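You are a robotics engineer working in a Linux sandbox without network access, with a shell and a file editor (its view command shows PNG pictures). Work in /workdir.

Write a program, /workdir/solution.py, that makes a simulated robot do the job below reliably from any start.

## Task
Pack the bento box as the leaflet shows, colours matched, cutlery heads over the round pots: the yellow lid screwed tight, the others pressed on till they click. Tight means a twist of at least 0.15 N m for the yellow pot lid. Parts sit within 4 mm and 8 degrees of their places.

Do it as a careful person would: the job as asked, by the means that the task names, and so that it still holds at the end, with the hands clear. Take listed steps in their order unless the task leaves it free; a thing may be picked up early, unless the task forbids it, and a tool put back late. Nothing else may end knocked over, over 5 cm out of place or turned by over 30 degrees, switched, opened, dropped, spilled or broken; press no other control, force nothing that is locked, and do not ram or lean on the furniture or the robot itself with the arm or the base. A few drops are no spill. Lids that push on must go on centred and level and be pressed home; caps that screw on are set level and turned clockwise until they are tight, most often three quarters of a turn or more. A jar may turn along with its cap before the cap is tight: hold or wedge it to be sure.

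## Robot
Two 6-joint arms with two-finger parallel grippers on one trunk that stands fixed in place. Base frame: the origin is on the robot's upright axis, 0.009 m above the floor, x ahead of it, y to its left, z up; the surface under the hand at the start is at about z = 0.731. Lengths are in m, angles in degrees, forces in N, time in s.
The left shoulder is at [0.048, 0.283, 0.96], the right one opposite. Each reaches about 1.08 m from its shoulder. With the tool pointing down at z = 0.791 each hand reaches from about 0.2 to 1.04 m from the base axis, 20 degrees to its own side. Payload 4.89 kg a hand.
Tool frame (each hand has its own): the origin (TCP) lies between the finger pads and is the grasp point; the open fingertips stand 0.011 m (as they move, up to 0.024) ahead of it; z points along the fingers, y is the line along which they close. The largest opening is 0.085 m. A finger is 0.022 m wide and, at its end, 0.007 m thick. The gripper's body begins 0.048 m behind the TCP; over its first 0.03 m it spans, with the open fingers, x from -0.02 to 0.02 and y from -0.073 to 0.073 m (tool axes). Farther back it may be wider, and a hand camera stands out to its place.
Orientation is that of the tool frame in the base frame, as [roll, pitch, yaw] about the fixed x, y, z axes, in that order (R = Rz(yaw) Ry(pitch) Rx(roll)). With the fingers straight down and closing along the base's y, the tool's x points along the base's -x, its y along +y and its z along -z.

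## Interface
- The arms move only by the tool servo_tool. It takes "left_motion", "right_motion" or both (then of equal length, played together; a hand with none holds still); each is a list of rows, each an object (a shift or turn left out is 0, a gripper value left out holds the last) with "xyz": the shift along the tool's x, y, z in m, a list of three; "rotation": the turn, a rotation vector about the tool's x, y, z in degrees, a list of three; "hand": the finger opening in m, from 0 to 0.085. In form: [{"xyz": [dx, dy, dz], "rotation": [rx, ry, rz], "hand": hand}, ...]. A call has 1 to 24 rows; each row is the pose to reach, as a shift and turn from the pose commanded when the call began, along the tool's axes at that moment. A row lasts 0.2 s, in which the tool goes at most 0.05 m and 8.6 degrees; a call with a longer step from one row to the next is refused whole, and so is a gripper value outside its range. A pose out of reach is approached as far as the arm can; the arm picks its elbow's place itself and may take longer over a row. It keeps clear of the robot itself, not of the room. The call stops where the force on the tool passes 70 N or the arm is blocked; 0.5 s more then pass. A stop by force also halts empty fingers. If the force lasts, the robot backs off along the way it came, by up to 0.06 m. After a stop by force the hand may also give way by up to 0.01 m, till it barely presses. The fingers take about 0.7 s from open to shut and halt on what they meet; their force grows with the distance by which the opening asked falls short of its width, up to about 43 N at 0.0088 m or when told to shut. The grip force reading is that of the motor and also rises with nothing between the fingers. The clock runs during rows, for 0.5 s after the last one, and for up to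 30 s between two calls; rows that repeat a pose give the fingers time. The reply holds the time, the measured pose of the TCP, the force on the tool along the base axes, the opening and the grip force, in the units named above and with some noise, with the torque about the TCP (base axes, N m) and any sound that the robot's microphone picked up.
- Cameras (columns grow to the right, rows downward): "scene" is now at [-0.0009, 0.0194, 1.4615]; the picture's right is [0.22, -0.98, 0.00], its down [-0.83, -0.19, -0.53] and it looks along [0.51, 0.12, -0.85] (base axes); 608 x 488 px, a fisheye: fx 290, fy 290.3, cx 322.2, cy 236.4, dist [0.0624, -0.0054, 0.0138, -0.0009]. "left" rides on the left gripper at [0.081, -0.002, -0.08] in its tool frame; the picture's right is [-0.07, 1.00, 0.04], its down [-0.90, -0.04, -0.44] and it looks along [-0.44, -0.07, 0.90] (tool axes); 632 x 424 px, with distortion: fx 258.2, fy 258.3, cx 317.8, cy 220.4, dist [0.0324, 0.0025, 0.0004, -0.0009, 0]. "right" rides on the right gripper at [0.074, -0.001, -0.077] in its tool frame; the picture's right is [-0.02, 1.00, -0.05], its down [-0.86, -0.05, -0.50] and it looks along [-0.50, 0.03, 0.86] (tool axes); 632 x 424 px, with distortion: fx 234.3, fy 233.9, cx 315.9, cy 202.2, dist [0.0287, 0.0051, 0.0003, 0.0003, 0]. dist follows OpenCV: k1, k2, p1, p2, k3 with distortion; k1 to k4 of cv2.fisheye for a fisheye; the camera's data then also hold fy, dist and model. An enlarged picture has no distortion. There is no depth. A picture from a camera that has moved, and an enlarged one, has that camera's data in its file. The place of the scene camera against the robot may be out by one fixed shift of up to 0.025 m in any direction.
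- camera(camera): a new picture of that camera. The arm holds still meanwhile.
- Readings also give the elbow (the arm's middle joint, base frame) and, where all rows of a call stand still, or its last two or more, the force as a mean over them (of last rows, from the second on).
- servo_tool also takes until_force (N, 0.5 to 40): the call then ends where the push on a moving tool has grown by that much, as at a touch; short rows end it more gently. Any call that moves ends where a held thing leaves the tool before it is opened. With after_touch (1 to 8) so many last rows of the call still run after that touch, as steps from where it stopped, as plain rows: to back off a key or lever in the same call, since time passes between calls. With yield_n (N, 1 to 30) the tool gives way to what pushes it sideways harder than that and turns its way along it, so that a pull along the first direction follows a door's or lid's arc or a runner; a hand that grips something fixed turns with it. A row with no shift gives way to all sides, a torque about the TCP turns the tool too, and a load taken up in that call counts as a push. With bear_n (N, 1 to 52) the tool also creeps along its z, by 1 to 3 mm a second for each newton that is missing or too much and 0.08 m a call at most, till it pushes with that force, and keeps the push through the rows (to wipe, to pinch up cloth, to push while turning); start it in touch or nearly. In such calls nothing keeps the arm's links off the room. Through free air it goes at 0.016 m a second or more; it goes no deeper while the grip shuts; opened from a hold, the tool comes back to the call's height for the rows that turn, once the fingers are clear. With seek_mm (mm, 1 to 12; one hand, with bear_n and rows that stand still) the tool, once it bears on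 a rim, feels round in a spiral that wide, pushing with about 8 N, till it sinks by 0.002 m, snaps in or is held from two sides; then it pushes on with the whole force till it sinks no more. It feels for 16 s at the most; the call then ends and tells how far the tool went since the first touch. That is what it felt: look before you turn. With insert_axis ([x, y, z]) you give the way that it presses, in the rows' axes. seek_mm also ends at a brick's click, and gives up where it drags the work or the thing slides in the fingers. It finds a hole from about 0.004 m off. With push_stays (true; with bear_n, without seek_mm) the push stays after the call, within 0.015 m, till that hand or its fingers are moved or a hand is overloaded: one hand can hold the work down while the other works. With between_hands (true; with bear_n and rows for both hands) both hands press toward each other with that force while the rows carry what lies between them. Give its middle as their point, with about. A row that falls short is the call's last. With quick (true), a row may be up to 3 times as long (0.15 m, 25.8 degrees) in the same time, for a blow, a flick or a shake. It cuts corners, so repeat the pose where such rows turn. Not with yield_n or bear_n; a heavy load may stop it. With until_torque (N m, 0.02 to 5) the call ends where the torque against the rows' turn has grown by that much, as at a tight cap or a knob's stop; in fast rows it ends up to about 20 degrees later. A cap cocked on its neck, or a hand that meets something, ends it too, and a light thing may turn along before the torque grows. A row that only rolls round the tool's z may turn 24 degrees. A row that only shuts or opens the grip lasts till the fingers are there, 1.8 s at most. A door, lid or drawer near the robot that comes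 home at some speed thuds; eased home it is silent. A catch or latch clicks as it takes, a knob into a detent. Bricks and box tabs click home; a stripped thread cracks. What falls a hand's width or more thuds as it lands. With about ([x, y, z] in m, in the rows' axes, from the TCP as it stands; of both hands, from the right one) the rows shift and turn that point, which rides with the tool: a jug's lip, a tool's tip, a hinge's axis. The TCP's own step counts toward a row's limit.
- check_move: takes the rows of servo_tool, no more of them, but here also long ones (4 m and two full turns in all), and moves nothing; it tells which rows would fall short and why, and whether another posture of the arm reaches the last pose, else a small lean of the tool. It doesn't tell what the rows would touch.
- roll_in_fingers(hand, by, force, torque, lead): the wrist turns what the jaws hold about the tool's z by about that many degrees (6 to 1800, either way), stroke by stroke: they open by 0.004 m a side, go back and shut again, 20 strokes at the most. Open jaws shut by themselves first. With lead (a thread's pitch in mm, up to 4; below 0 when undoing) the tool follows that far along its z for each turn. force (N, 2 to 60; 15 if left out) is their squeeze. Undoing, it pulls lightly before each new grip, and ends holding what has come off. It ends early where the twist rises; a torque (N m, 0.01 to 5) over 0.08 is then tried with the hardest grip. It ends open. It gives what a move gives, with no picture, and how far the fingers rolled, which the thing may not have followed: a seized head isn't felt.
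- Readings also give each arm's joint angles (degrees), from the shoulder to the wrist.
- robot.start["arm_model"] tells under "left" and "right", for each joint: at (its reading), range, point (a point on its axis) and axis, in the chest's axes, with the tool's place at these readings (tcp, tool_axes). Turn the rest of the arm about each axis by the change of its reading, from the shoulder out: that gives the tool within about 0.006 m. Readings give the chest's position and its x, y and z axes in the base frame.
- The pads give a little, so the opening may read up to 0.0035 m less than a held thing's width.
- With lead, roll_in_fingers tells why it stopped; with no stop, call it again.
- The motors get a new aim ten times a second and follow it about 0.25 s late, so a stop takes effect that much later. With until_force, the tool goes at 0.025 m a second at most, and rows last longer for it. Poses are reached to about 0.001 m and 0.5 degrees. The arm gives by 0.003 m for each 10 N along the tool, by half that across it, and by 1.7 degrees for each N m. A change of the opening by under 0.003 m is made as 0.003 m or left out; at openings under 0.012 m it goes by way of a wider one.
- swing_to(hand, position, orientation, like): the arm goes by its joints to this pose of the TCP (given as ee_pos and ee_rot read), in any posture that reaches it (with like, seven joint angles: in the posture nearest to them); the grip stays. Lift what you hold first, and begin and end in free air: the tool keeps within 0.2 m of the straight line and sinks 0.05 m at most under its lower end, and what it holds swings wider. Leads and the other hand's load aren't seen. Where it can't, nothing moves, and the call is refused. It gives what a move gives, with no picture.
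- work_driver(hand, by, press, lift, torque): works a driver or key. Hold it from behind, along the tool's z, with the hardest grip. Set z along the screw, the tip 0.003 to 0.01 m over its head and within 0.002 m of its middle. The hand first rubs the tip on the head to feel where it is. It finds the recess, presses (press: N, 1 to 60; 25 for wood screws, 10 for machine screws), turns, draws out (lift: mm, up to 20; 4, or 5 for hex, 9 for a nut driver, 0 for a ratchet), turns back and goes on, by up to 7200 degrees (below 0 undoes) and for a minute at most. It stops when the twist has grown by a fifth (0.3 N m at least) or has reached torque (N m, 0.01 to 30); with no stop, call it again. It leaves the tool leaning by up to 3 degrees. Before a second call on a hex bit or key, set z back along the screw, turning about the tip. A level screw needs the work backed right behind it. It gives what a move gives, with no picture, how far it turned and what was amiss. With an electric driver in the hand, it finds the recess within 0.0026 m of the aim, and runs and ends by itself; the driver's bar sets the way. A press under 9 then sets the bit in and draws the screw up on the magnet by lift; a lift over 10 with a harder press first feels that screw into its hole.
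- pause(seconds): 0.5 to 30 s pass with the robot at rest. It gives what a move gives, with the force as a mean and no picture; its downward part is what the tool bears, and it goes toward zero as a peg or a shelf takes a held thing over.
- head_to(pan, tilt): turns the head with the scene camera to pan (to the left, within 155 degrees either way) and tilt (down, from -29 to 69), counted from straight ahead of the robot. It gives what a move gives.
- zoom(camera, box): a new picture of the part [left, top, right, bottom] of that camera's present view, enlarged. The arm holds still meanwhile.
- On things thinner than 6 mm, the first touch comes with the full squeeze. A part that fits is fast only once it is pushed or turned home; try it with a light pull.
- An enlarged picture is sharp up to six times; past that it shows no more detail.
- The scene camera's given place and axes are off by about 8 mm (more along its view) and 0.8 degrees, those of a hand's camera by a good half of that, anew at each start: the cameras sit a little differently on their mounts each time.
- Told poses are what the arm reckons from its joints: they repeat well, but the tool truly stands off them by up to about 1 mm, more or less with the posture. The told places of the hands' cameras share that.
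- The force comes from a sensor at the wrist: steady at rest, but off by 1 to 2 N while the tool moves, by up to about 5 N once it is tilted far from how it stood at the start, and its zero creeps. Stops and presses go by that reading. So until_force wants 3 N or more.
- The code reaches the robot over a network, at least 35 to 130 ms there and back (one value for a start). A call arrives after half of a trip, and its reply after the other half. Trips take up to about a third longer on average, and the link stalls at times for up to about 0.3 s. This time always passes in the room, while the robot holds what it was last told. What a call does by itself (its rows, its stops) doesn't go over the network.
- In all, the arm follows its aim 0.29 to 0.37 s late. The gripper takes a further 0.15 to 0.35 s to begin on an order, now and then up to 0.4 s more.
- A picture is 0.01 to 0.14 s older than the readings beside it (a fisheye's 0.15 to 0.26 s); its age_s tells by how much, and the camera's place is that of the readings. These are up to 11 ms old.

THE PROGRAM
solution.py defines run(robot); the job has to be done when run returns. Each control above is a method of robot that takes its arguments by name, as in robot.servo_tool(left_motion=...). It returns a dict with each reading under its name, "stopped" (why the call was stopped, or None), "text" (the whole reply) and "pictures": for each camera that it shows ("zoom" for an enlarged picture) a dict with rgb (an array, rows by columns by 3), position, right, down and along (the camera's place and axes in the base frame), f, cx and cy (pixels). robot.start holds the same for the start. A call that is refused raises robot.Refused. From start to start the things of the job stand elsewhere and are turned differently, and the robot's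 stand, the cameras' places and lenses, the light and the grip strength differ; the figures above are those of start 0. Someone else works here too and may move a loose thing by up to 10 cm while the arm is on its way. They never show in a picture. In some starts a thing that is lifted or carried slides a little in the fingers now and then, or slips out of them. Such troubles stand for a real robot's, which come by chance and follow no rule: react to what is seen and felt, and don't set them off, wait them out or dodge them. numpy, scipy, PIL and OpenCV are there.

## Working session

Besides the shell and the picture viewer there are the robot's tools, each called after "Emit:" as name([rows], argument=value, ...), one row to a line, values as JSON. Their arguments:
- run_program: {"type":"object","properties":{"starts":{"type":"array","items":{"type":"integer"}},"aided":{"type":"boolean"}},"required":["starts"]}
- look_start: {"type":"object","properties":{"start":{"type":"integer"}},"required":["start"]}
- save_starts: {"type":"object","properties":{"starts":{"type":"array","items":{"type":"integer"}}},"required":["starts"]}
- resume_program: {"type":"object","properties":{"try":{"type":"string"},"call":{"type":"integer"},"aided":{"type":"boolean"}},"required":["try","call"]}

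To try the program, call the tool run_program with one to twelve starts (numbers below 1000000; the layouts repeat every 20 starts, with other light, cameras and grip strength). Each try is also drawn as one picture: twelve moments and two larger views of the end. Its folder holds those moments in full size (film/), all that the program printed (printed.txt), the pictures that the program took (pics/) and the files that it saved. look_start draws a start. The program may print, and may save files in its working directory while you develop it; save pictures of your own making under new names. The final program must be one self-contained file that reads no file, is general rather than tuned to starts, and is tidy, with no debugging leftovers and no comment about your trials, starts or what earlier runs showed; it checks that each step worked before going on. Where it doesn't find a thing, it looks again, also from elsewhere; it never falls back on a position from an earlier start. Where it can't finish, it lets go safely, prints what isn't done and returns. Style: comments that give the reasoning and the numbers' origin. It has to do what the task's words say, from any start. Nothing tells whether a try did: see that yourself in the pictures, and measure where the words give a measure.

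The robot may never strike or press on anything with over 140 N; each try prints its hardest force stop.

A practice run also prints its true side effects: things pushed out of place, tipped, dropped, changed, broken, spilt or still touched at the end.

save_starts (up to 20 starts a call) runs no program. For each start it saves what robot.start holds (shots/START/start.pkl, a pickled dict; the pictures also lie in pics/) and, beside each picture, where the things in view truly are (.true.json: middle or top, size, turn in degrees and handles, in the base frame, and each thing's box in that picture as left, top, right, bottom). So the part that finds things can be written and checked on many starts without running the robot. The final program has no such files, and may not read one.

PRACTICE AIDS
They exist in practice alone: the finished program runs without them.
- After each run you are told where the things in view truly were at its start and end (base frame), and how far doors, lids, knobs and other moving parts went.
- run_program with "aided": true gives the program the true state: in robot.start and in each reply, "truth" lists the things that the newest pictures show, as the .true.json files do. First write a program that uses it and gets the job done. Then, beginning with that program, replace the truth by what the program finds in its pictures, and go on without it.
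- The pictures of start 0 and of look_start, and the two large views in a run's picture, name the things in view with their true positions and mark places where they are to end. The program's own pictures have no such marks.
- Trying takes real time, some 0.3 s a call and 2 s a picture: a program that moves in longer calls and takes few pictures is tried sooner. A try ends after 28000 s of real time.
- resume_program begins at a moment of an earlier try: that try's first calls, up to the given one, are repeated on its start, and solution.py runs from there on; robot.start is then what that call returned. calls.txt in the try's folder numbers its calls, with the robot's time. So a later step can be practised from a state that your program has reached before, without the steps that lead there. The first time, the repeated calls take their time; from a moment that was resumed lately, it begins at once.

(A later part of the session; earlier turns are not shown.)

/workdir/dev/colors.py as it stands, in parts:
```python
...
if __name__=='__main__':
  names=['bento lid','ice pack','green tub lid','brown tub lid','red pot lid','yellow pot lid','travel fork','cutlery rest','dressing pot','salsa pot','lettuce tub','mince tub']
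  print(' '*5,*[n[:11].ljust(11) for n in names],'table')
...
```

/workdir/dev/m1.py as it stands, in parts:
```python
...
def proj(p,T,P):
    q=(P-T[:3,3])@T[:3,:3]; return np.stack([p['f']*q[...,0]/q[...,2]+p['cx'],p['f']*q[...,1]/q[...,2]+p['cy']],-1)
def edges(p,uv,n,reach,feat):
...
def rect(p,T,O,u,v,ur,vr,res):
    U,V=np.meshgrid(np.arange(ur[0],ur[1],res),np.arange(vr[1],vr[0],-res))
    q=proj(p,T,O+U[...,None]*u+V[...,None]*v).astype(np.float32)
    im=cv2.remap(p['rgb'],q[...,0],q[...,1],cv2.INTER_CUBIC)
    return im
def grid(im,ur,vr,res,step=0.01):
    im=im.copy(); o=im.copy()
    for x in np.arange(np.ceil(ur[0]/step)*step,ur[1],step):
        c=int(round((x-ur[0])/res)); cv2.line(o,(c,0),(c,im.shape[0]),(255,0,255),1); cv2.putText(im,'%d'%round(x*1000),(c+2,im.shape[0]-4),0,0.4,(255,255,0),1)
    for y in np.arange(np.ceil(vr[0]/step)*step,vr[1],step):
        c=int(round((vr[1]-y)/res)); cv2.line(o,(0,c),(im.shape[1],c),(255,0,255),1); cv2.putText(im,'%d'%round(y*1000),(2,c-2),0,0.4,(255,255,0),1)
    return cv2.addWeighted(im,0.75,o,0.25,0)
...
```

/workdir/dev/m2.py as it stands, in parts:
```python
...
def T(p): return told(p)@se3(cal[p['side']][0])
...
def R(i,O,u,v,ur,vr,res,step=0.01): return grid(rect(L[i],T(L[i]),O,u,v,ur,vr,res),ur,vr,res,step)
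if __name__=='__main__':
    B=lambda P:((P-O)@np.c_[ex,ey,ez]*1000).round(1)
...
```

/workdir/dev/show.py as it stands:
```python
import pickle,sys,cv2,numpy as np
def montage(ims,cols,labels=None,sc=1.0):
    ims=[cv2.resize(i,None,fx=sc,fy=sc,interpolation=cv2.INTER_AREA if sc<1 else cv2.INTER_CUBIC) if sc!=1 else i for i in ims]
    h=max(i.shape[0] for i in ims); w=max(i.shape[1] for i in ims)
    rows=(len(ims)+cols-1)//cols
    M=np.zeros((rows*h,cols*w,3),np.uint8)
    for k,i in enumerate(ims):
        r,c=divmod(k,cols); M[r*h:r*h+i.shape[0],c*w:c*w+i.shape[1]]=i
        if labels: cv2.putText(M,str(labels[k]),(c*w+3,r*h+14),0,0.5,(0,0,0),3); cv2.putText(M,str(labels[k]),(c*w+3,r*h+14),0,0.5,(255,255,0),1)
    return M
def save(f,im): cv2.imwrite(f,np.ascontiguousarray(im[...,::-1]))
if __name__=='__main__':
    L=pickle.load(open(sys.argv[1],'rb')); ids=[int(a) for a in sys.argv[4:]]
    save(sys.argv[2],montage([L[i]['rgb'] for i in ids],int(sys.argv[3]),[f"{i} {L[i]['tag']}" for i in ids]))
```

```bash
cd /workdir; cat runs/006_start0/printed.txt | head -16;  python3 dev/show.py runs/006_start0/log.pkl tmp/a.png 3 1 2 3 6 7 10 16 30 32
```

```text
above 94.2 [ 419.7 -449.5  764.3] [ 0.1  0.4 -0.1] [-0.06  0.03  0.01] 0.0851 0.1 []
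touch 0.002 97.7 [ 420.2 -450.4  742.1] [0.  0.  0.1] [-0.03 -0.01  0.03] 0.0851 0.0 ["stopped in row 14 (right hand): the force on the tool changed by as much as was asked; the commanded pose now lies on the row's line, as far along as the tool got"]
pause 98.8 [ 420.2 -450.4  742.1] [-0.1 -0.1  0.1] [-0.02  0.    0.03] 0.0851 0.1 []
above 100.7 [ 420.1 -449.8  765.2] [ 0.3 -0.1 -0.1] [0.01 0.06 0.  ] 0.0585 0.0 []
touch 0.001 104.8 [ 420.  -449.8  750.6] [-0.2  0.1  0.6] [ 0.   -0.03  0.01] 0.0585 0.1 ["stopped in row 17 (right hand): the force on the tool changed by as much as was asked; the commanded pose now lies on the row's line, as far along as the tool got"]
pause 106.0 [ 420.  -449.8  750.7] [-0.3  0.   0.3] [ 0.01 -0.03  0.02] 0.0585 0.2 []
above 107.8 [ 419.9 -449.7  765.1] [-0.6  0.  -0.9] [ 0.01 -0.08  0.  ] 0.0204 0.0 []
touch 0.0005 112.8 [ 420.  -450.4  755.5] [-0.4 -0.8  0.5] [ 0.12 -0.08  0.03] 0.0204 0.1 ["stopped in row 22 (right hand): the force on the tool changed by as much as was asked; the commanded pose now lies on the row's line, as far along as the tool got"]
pause 113.9 [ 419.9 -450.4  755.5] [-0.6 -0.8  0.2] [ 0.12 -0.07  0.03] 0.0204 0.0 []
above 115.8 [ 420.  -450.2  764.6] [-0.6 -0.5 -0.5] [ 0.06 -0.07  0.  ] 0.0 31.3 []
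touch 0.004 117.3 [ 419.9 -449.9  755.5] [-1.1 -0.1 -0.5] [ 0.01 -0.14  0.01] 0.0 31.0 ['stops so far: 1, the hardest at 70 N', 'stopped in row 5 (right hand): the force on the tool passed its limit at 70 N (the readings are from after the stop); the commanded pose is now the measured one']
pause 118.5 [ 420.  -450.   755.4] [-0.9 -0.5 -0.3] [ 0.06 -0.12  0.  ] 0.0 31.4 ['stops so far: 1, the hardest at 70 N']
3 more 120.0 [ 420.  -450.   755.4] [-2.5  0.1  8.5] [ 0.07 -0.07  0.  ] 0.0 31.2 ['stops so far: 1, the hardest at 70 N']
bear 30 122.4 [ 420.  -449.9  755.4] [-6.1  1.6 29.5] [0.12 0.05 0.01] 0.0 31.4 ['stops so far: 1, the hardest at 70 N']
still 123.7 [ 420.  -449.9  755.4] [-6.   1.7 29.3] [0.1  0.05 0.01] 0.0 31.5 ['stops so far: 1, the hardest at 70 N']
up 20 124.9 [ 419.1 -449.8  764.9] [-0.1 -0.4 -1. ] [ 0.05 -0.01  0.01] 0.0 31.3 ['stops so far: 1, the hardest at 70 N']
```

View /workdir/tmp/a.png

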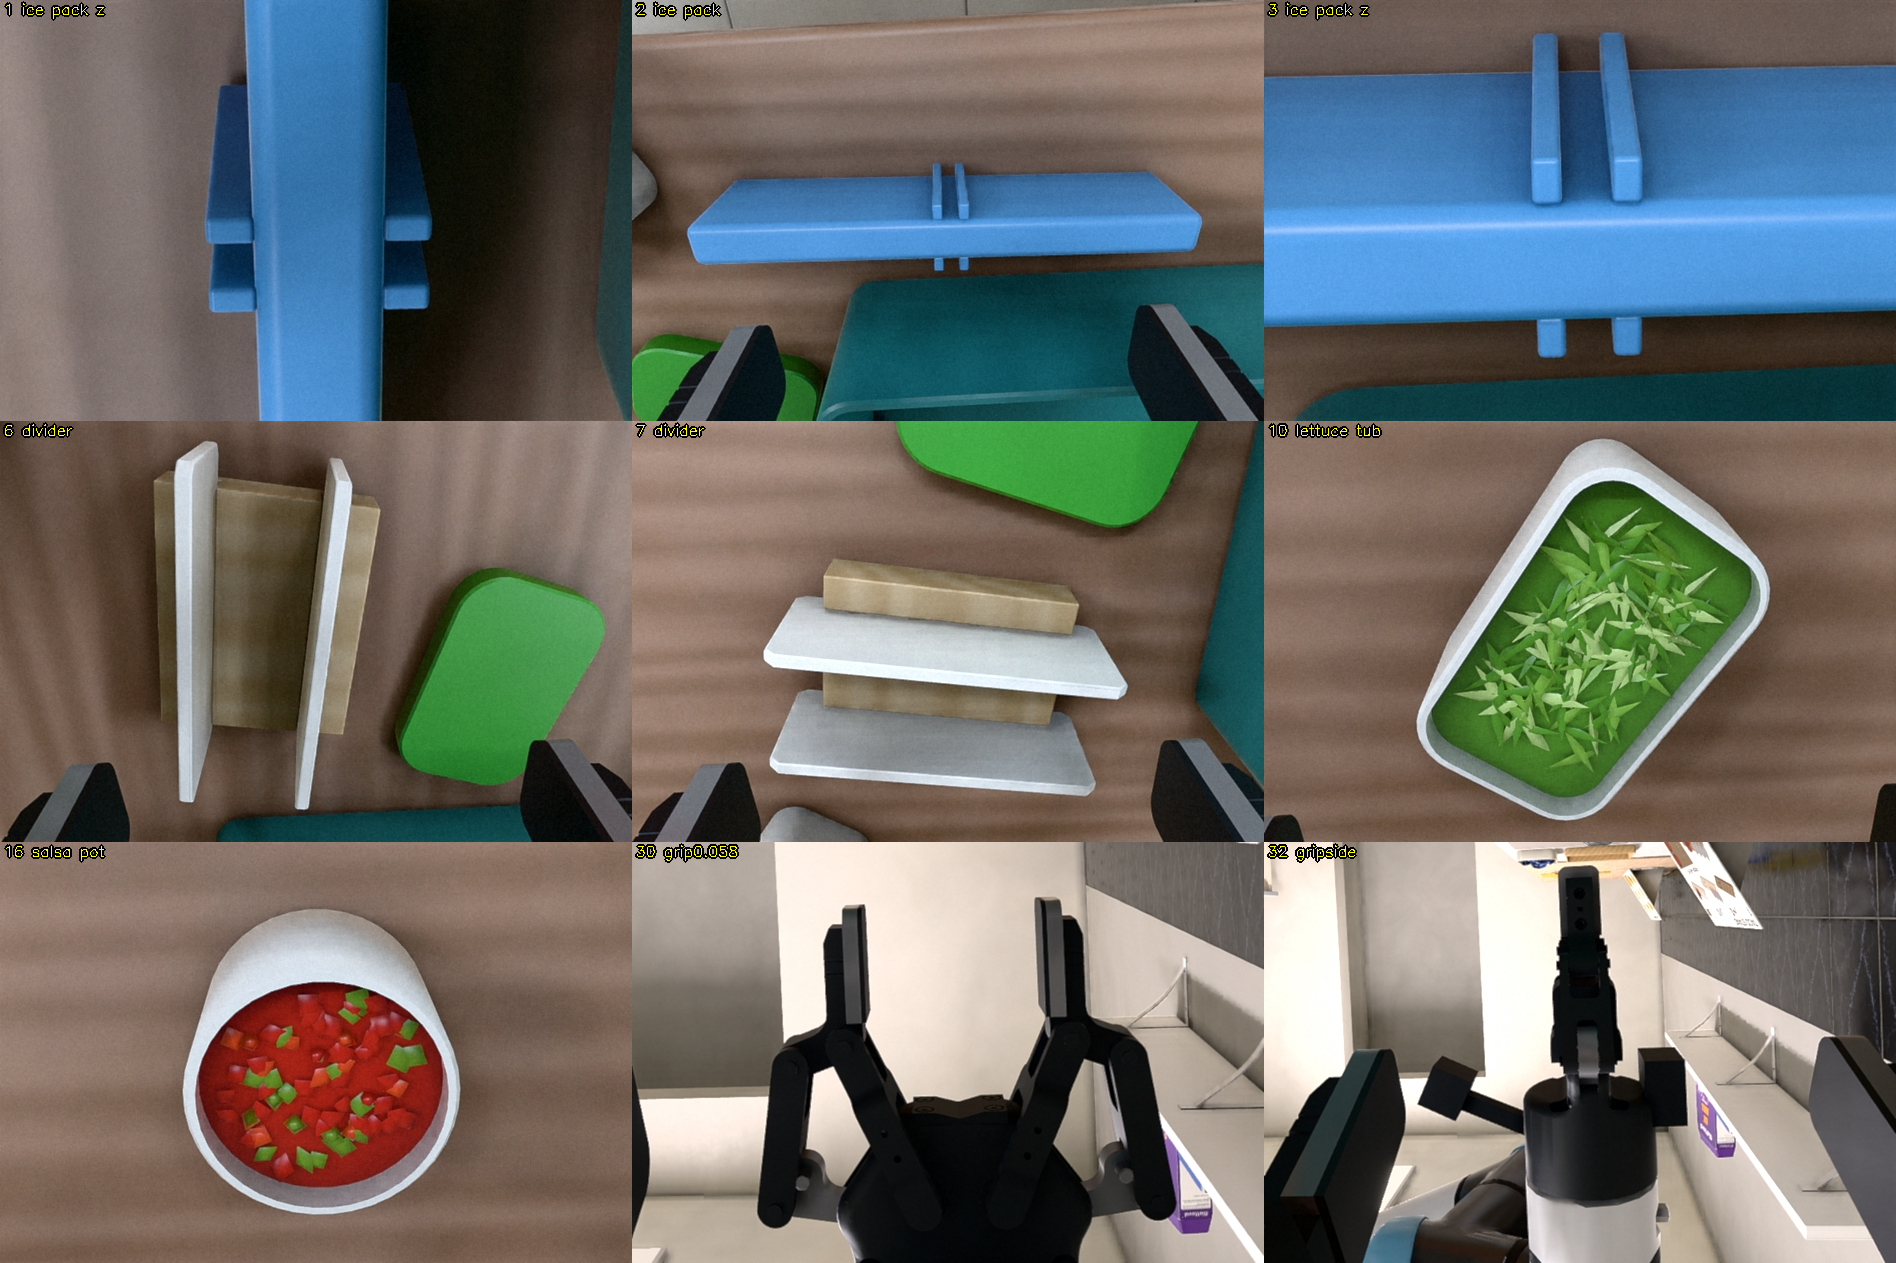

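```bash
cd /workdir; cat > dev/m3.py <<'E'
import sys; sys.path.insert(0,'dev')
from m2 import *
L2=pickle.load(open('runs/006_start0/log.pkl','rb'))
def rr(a,b,r,n=(10,8,5)):
    P=[];N=[]
    for k,(sx,sy) in enumerate(((1,1),(-1,1),(-1,-1),(1,-1))):
        for t in (np.arange(n[2])+.5)/n[2]:
            an=(k+t)*np.pi/2; d=np.array([np.cos(an),np.sin(an)]); P.append(np.array([sx*(a-r),sy*(b-r)])+r*d); N.append(d)
        m=n[k%2]; an=(k+1)*np.pi/2; d=np.array([np.cos(an),np.sin(an)]).round(); nx,ny=((1,1),(-1,1),(-1,-1),(1,-1))[(k+1)%4]
        for t in (np.arange(m)+.5)/m:
            P.append(np.array([(sx+(nx-sx)*t)*(a-r),(sy+(ny-sy)*t)*(b-r)])+r*d); N.append(d)
    return np.array(P),np.array(N)
def ring(PN,z,which='all',c=(0,0)): return (np.c_[PN[0]+c,np.full(len(PN[0]),z)],np.c_[PN[1],np.zeros(len(PN[0]))],which)
circ=lambda r:rr(r,r,r,(0,0,12))
def fit(name,V,pose,dims,model,reaches=(7,4,2.5,2),fixz=True):
    keys=list(dims); x=np.r_[pose[0]*1000,pose[1]*1000,pose[2],list(dims.values())]
    def world(x):
        Rz=Rot.from_euler('z',x[2],degrees=True).as_matrix(); m=model(**dict(zip(keys,x[3:])))
        return (np.vstack([a[0] for a in m])@Rz.T+[x[0],x[1],731.2])/1000,np.vstack([a[1] for a in m])@Rz.T,np.concatenate([[a[2]]*len(a[0]) for a in m])
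    x0=x.copy()
    for reach in reaches:
        E=[]; P,N,W=world(x)
        for p in V:
            M=T(p); d=M[:3,3]-P; fc=(d*N).sum(1)/np.linalg.norm(d,axis=1); use=(W=='all')|((W=='front')&(fc>0.03))|((W=='back')&(fc<-0.03))
            uv=proj(p,M,P); t=proj(p,M,P+1e-4*np.cross([0,0,1],N))-uv; n=t[:,::-1]*[-1,1]; n/=np.linalg.norm(n,axis=1)[:,None]
            off,ok=edges(p,uv,n,reach,np.log(p['rgb'].astype(np.float32)+15)*150); ok&=use; E.append((p,M,ok,(uv+off[:,None]*n)[ok],n[ok]))
        def res(x):
            P=world(x)[0]; return np.concatenate([((proj(p,M,P[ok])-e)*n).sum(1) for p,M,ok,e,n in E]+[(x-x0)/10])
        x=least_squares(res,x,loss='cauchy',f_scale=reach/3).x
    print(name,x[:3].round(1),dict(zip(keys,x[3:].round(2).tolist())),'med',np.median(abs(res(x))).round(2))
    ims=[]
    for p,M,ok,e,n in E:
        im=p['rgb'].copy()
        for u in proj(p,M,world(x)[0][ok]): cv2.circle(im,tuple((u*16).astype(int)),16,(255,0,255),-1,cv2.LINE_AA,4)
        ims.append(im)
    return x,ims
def V(tag,side=None): return [p for p in (L2 if any(q['tag']==tag for q in L2) else L) if p['tag']==tag and side in(None,p['side'])]
if __name__=='__main__':
  I=[]
  for side in('left','right'):
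    x,i=fit('box',V('box',side),(.5033,.0248,-90.6),dict(a=116.6,b=88.7,r=13,h=75.5),lambda a,b,r,h:[ring(rr(a,b,r),h,'back')],(3,2,2))
  I+=i[:1]
  tub=lambda a,b,r,h,t,z0,tp:[ring(rr(a,b,r),h,'back'),ring(rr(a-t,b-t,r-t),h,'front'),ring(rr(a-tp,b-tp,r-tp),z0,'front')]
  pot=lambda r,h,t,z0,tp:[ring(circ(r),h,'back'),ring(circ(r-t),h,'front'),ring(circ(r-tp),z0,'front')]
  for n,ps in(('lettuce tub',(.671,-.272,143)),('mince tub',(.34,-.192,-157))):
    x,i=fit(n,V(n),ps,dict(a=38,b=23.5,r=9,h=40,t=1.8,z0=0),lambda **k:tub(tp=0,**k)); I+=i[1:2]
  for n,ps,r in(('salsa pot',(.396,-.312,0),23),('dressing pot',(.668,-.004,0),18.5)):
    x,i=fit(n,V(n),ps,dict(r=r,h=40,t=1.8,z0=0),lambda **k:pot(tp=0,**k)); I+=i[1:2]
  for n,ps in(('green tub lid',(.474,-.16,-109)),('brown tub lid',(.717,-.443,179))):
    x,i=fit(n,V(n),ps,dict(a=41.5,b=27,r=12,h=11,z0=0),lambda a,b,r,h,z0:[ring(rr(a,b,r),h,'back'),ring(rr(a,b,r),z0,'front')]); I+=i[1:2]
  for n,ps,r in(('red pot lid',(.502,-.358,0),26.5),('yellow pot lid',(.54,-.463,0),22)):
    x,i=fit(n,V(n),ps,dict(r=r,h=11,z0=0),lambda r,h,z0:[ring(circ(r),h,'back'),ring(circ(r),z0,'front')]); I+=i[1:2]
  x,i=fit('bento lid',V('bento lid'),(.598,.269,3),dict(a=121,b=93,r=17,h=12,z0=0,ha=42,hb=7,hh=37.5),lambda a,b,r,h,z0,ha,hb,hh:[ring(rr(a,b,r),h,'back'),ring(rr(a,b,r),z0,'front'),ring(rr(ha,hb,2),hh,'back')]); I+=i[:1]
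  x,i=fit('rest',V('cutlery rest')+V('cutlery rest z'),(.558,.434,-11),dict(a=113,b=28,h=4,z0=0),lambda a,b,h,z0:[ring(rr(a,b,1.5,(40,10,1)),h,'back'),ring(rr(a,b,1.5,(40,10,1)),z0,'front')]); I+=i[:1]
  x,i=fit('ice',V('ice pack')+V('ice pack z'),(.371,-.044,88),dict(a=86,b=7.5,h=45,z0=0),lambda a,b,h,z0:[ring(rr(a,b,2,(40,6,1)),h,'back'),ring(rr(a,b,2,(40,6,1)),z0,'front')]); I+=i[1:2]
  x,i=fit('div',V('divider'),(.541,-.193,81),dict(a=50,b=1.8,h=52),lambda a,b,h:[ring(rr(a,b,.5,(40,0,0)),h,'back')]); I+=i[:1]
  save('tmp/a.png',montage(I,3))
E
python3 dev/m3.py
```

```text
box [504.9  24.7 -90.5] {'a': 115.59, 'b': 88.79, 'r': 12.17, 'h': 73.91} med 0.26
box [503.4  25.  -90.8] {'a': 115.63, 'b': 90.59, 'r': 16.46, 'h': 74.64} med 0.33
lettuce tub [ 670.4 -271.3  143.2] {'a': 38.23, 'b': 23.89, 'r': 11.26, 'h': 41.59, 't': 0.84, 'z0': 4.69} med 0.55
mince tub [ 340.1 -191.5 -157.3] {'a': 37.29, 'b': 22.16, 'r': 9.64, 'h': 42.02, 't': -0.86, 'z0': -2.14} med 0.33
salsa pot [ 396.2 -311.6    0. ] {'r': 23.53, 'h': 40.52, 't': 1.95, 'z0': 5.53} med 0.66
dressing pot [667.6  -3.2  -0. ] {'r': 19.42, 'h': 40.53, 't': 1.96, 'z0': 5.72} med 0.49
green tub lid [ 473.4 -159.5 -108.5] {'a': 43.01, 'b': 28.29, 'r': 15.99, 'h': 12.14, 'z0': 10.17} med 0.28
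brown tub lid [ 716.9 -443.   179.3] {'a': 42.82, 'b': 28.2, 'r': 15.61, 'h': 12.45, 'z0': -0.98} med 0.36
red pot lid [ 5.022e+02 -3.572e+02  1.000e-01] {'r': 27.39, 'h': 11.9, 'z0': 1.75} med 0.59
yellow pot lid [ 539.7 -462.6   -0. ] {'r': 22.96, 'h': 12.5, 'z0': 9.56} med 0.65
bento lid [598.1 269.2   3. ] {'a': 122.87, 'b': 94.6, 'r': 19.42, 'h': 10.8, 'z0': -0.0, 'ha': 49.67, 'hb': 8.45, 'hh': 34.43} med 0.21
rest [557.6 433.9 -11. ] {'a': 112.47, 'b': 28.06, 'h': 7.6, 'z0': 1.5} med 0.31
ice [370.3 -43.6  88.2] {'a': 85.37, 'b': 7.57, 'h': 45.13, 'z0': 5.52} med 0.26
div [ 541.3 -193.    80.9] {'a': 50.0, 'b': 2.34, 'h': 51.06} med 0.11
```

View /workdir/tmp/a.png

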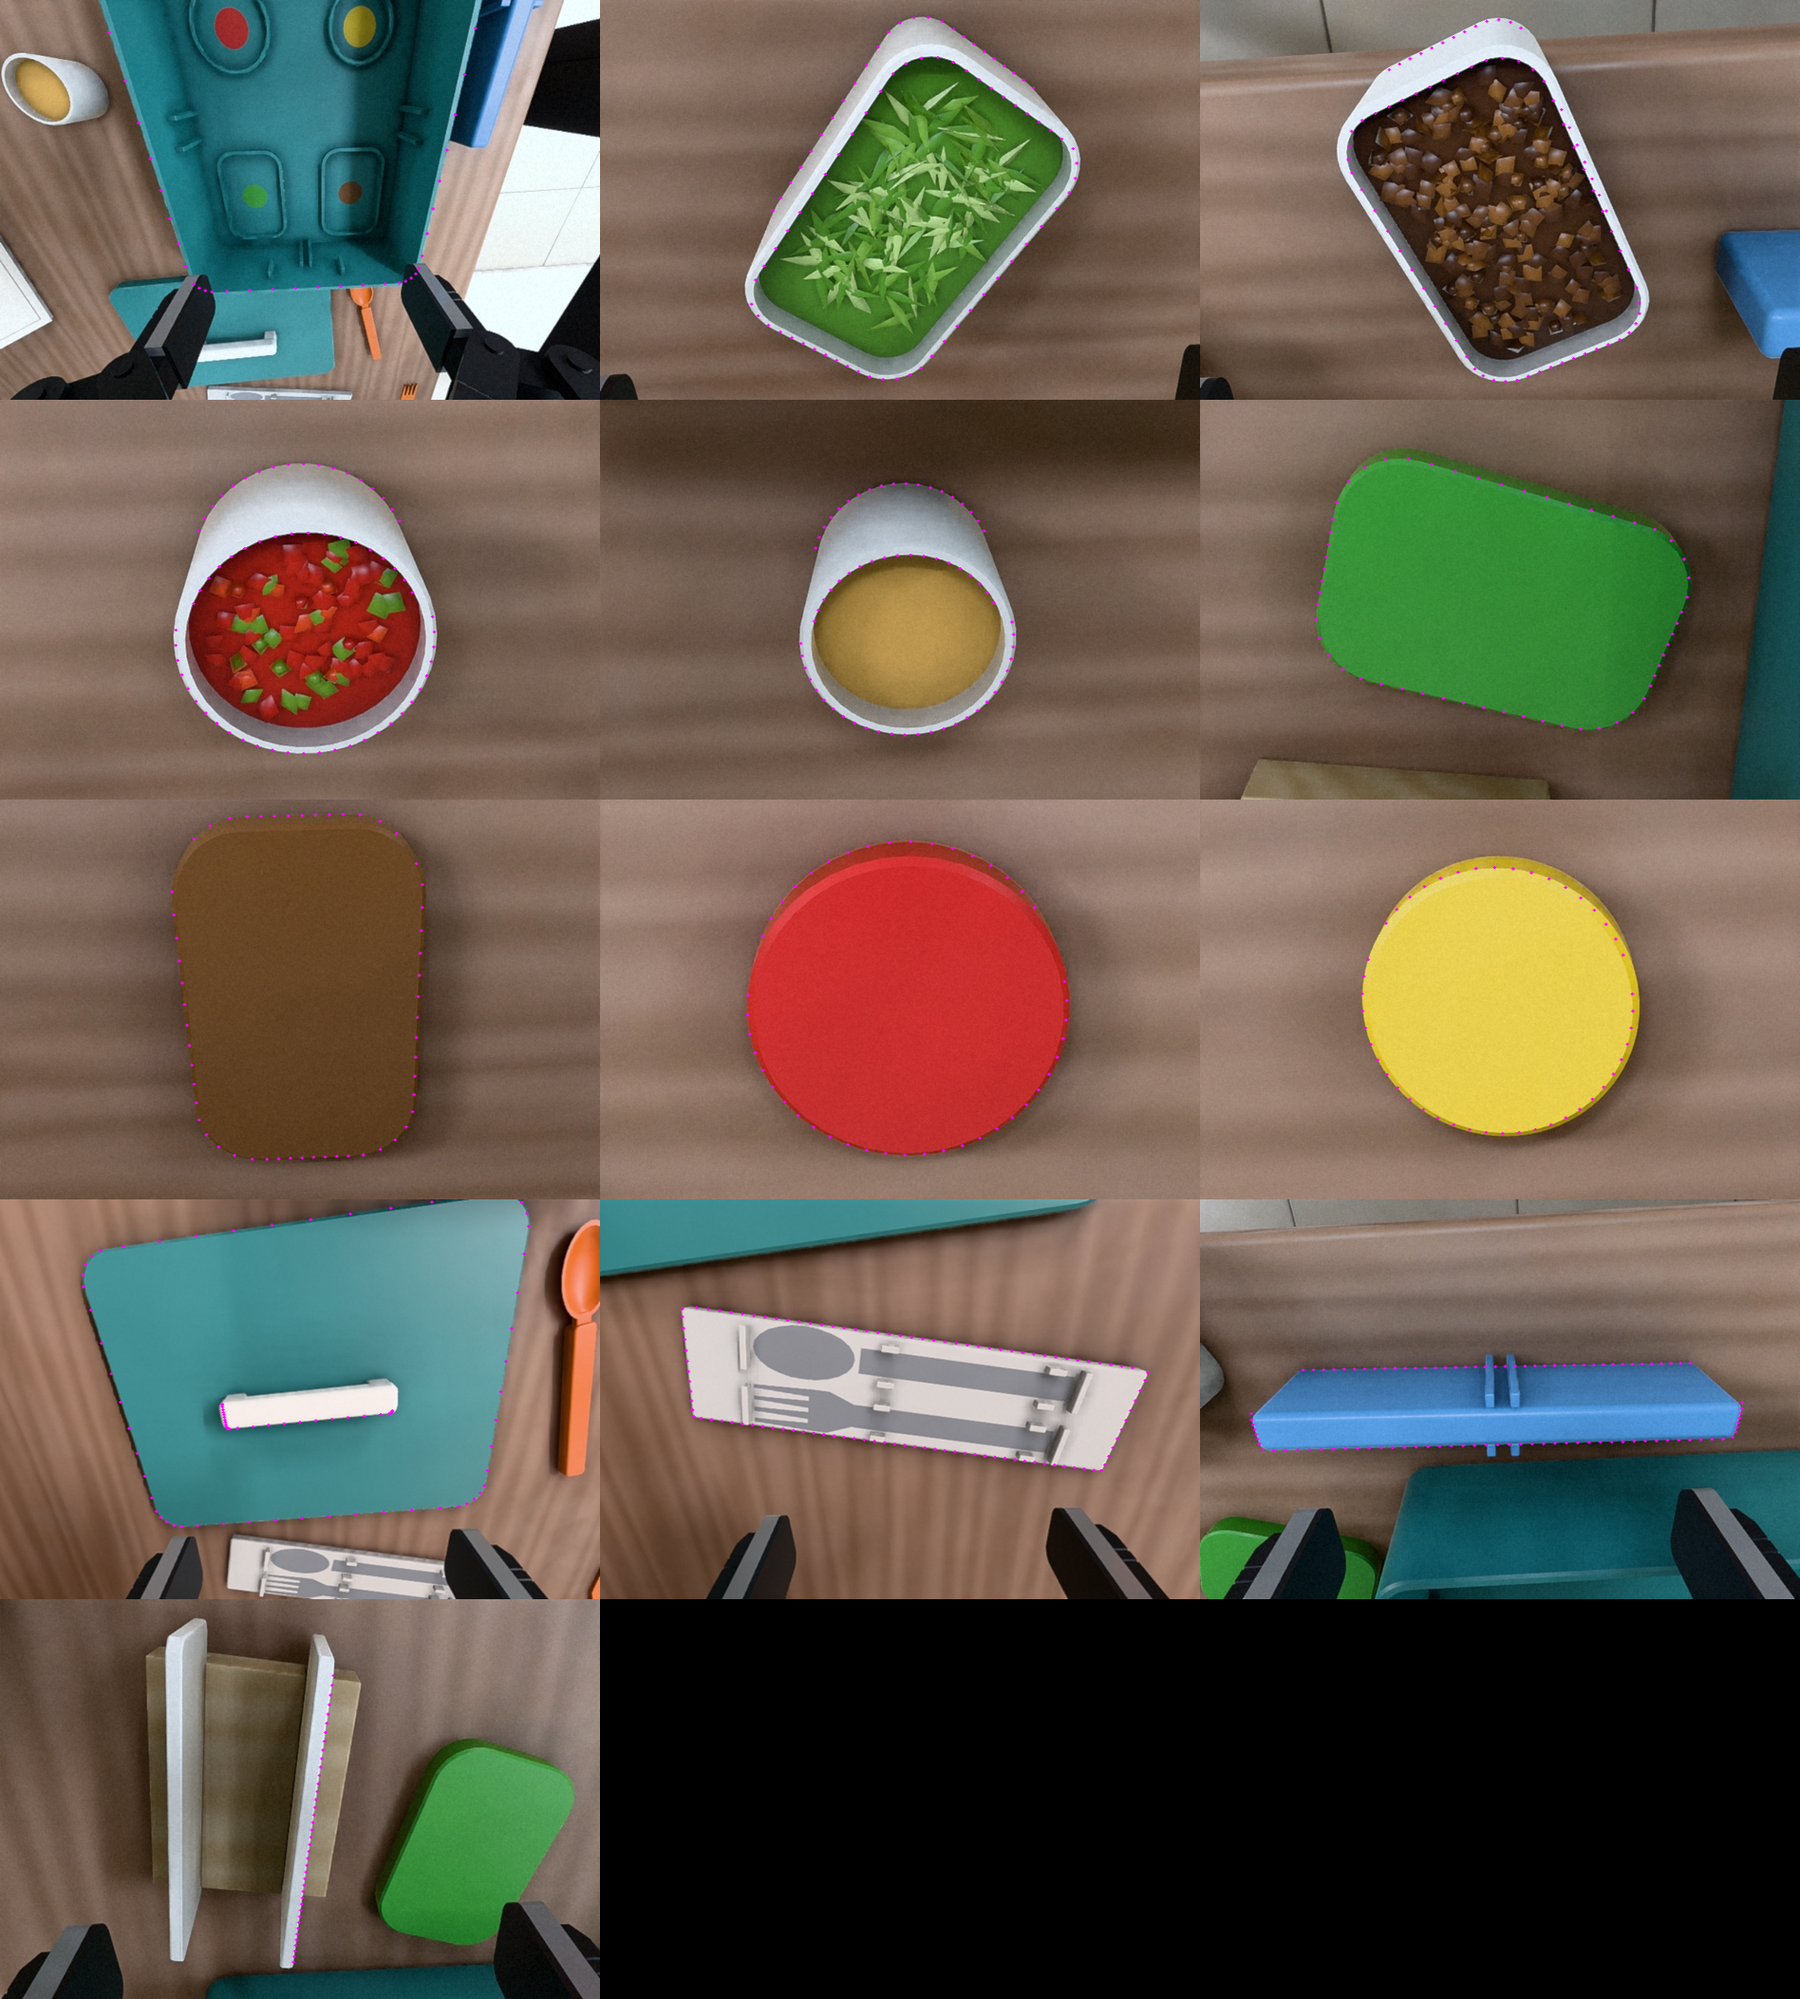

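```bash
cd /workdir; python3 - <<'E'
import json,numpy as np
S={}
for s in range(10):
    T=json.load(open(f'shots/{s}/pics/000_scene.true.json'))['things']; seen=set()
    for t in T:
        if t['name'] not in seen: S.setdefault(t['name'],[]).append(t['size']); seen.add(t['name'])
A=np.concatenate([np.array(v) for v in S.values()],1)*1000
u,sv,vt=np.linalg.svd(A); sc=u[:,0]/u[0,0]; print(sc.round(4))
for k,v in S.items():
    v=np.array(v)*1000; lo=((v-.5)/sc[:,None]).max(0); hi=((v+.5)/sc[:,None]).min(0); print(k,((lo+hi)/2).round(2),(hi-lo).round(2))
E
cat > dev/m4.py <<'E'
import sys; sys.path.insert(0,'dev')
from m3 import *
def fr(x,y,a): a=np.radians(a); return np.array([x,y,0.7312]),np.array([np.cos(a),np.sin(a),0]),np.array([-np.sin(a),np.cos(a),0])
def RR(p,O,u,v,ur,vr,res,step=0.01): return grid(rect(p,T(p),O,u,v,ur,vr,res),ur,vr,res,step)
O,u,v=fr(.5576,.4339,-11); I=[]
ur=(-0.12,0.12); vr=(-0.032,0.032); res=0.00013
im=0
for i in (36,37,39,38):
    r=rect(L[i],T(L[i]),O+ez*0.0075,u,v,ur,vr,res); im=np.where(cv2.erode((r.sum(2)>0).astype(np.uint8),np.ones((5,5)))[...,None]>0,r,im).astype(np.uint8)
I.append(grid(im,ur,vr,res))
O,u,v=fr(.428,.261,-77); I.append(RR(L[53],O+ez*0.009,u,v,ur,(-.018,.018),res))
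O,u,v=fr(.345,.497,-89); I.append(RR(L[57],O+ez*0.009,u,v,ur,(-.018,.018),res))
p=L2[30]; pos,rot,w=p['other']; a=RR(p,pos+rot[:,0]*0.008*np.sign((p['position']-pos)@rot[:,0]),rot[:,1],-rot[:,2],(-0.01,0.08),(-0.025,0.085),res)
p=L2[32]; pos,rot,w=p['other']; b=RR(p,pos,rot[:,0],-rot[:,2],(-0.1,0.13),(-0.03,0.16),res*1.75)
c=np.zeros((a.shape[0],I[0].shape[1],3),np.uint8); c[:,:a.shape[1]]=a; c[:b.shape[0],-b.shape[1]:]=b; I.append(c)
save('tmp/a.png',np.vstack(I))
E
python3 dev/m4.py
```

```text
[1.     0.9667 1.0092 0.9896 0.9684 1.0079 0.9925 0.9723 1.0239 0.884 ]
bento box [237.37 180.97  75.39] [0.1  0.22 0.22]
ice pack [ 25.05 171.64  46.01] [0.3  0.29 0.06]
divider [105.63   4.18  46.01] [0.07 0.44 0.06]
lettuce tub [79.41 50.23 39.78] [0.18 0.12 0.04]
mince tub [79.41 50.23 39.78] [0.18 0.12 0.04]
salsa pot [47.66 47.66 39.78] [0.33 0.33 0.04]
dressing pot [39.35 39.35 39.78] [0.31 0.31 0.04]
travel fork [156.8   23.05   9.42] [0.1  0.19 0.01]
travel spoon [156.8   26.05   9.42] [0.1  0.35 0.01]
cutlery rest [225.94  56.44  14.63] [0.19 0.12 0.04]
green tub lid [87.03 57.72 11.54] [0.24 0.43 0.09]
brown tub lid [87.03 57.72 11.54] [0.24 0.43 0.09]
red pot lid [55.71 55.71 11.54] [0.42 0.42 0.09]
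yellow pot lid [47.25 47.25 11.54] [0.24 0.24 0.09]
bento lid [245.87 189.24  37.65] [0.35 0.45 0.09]
```

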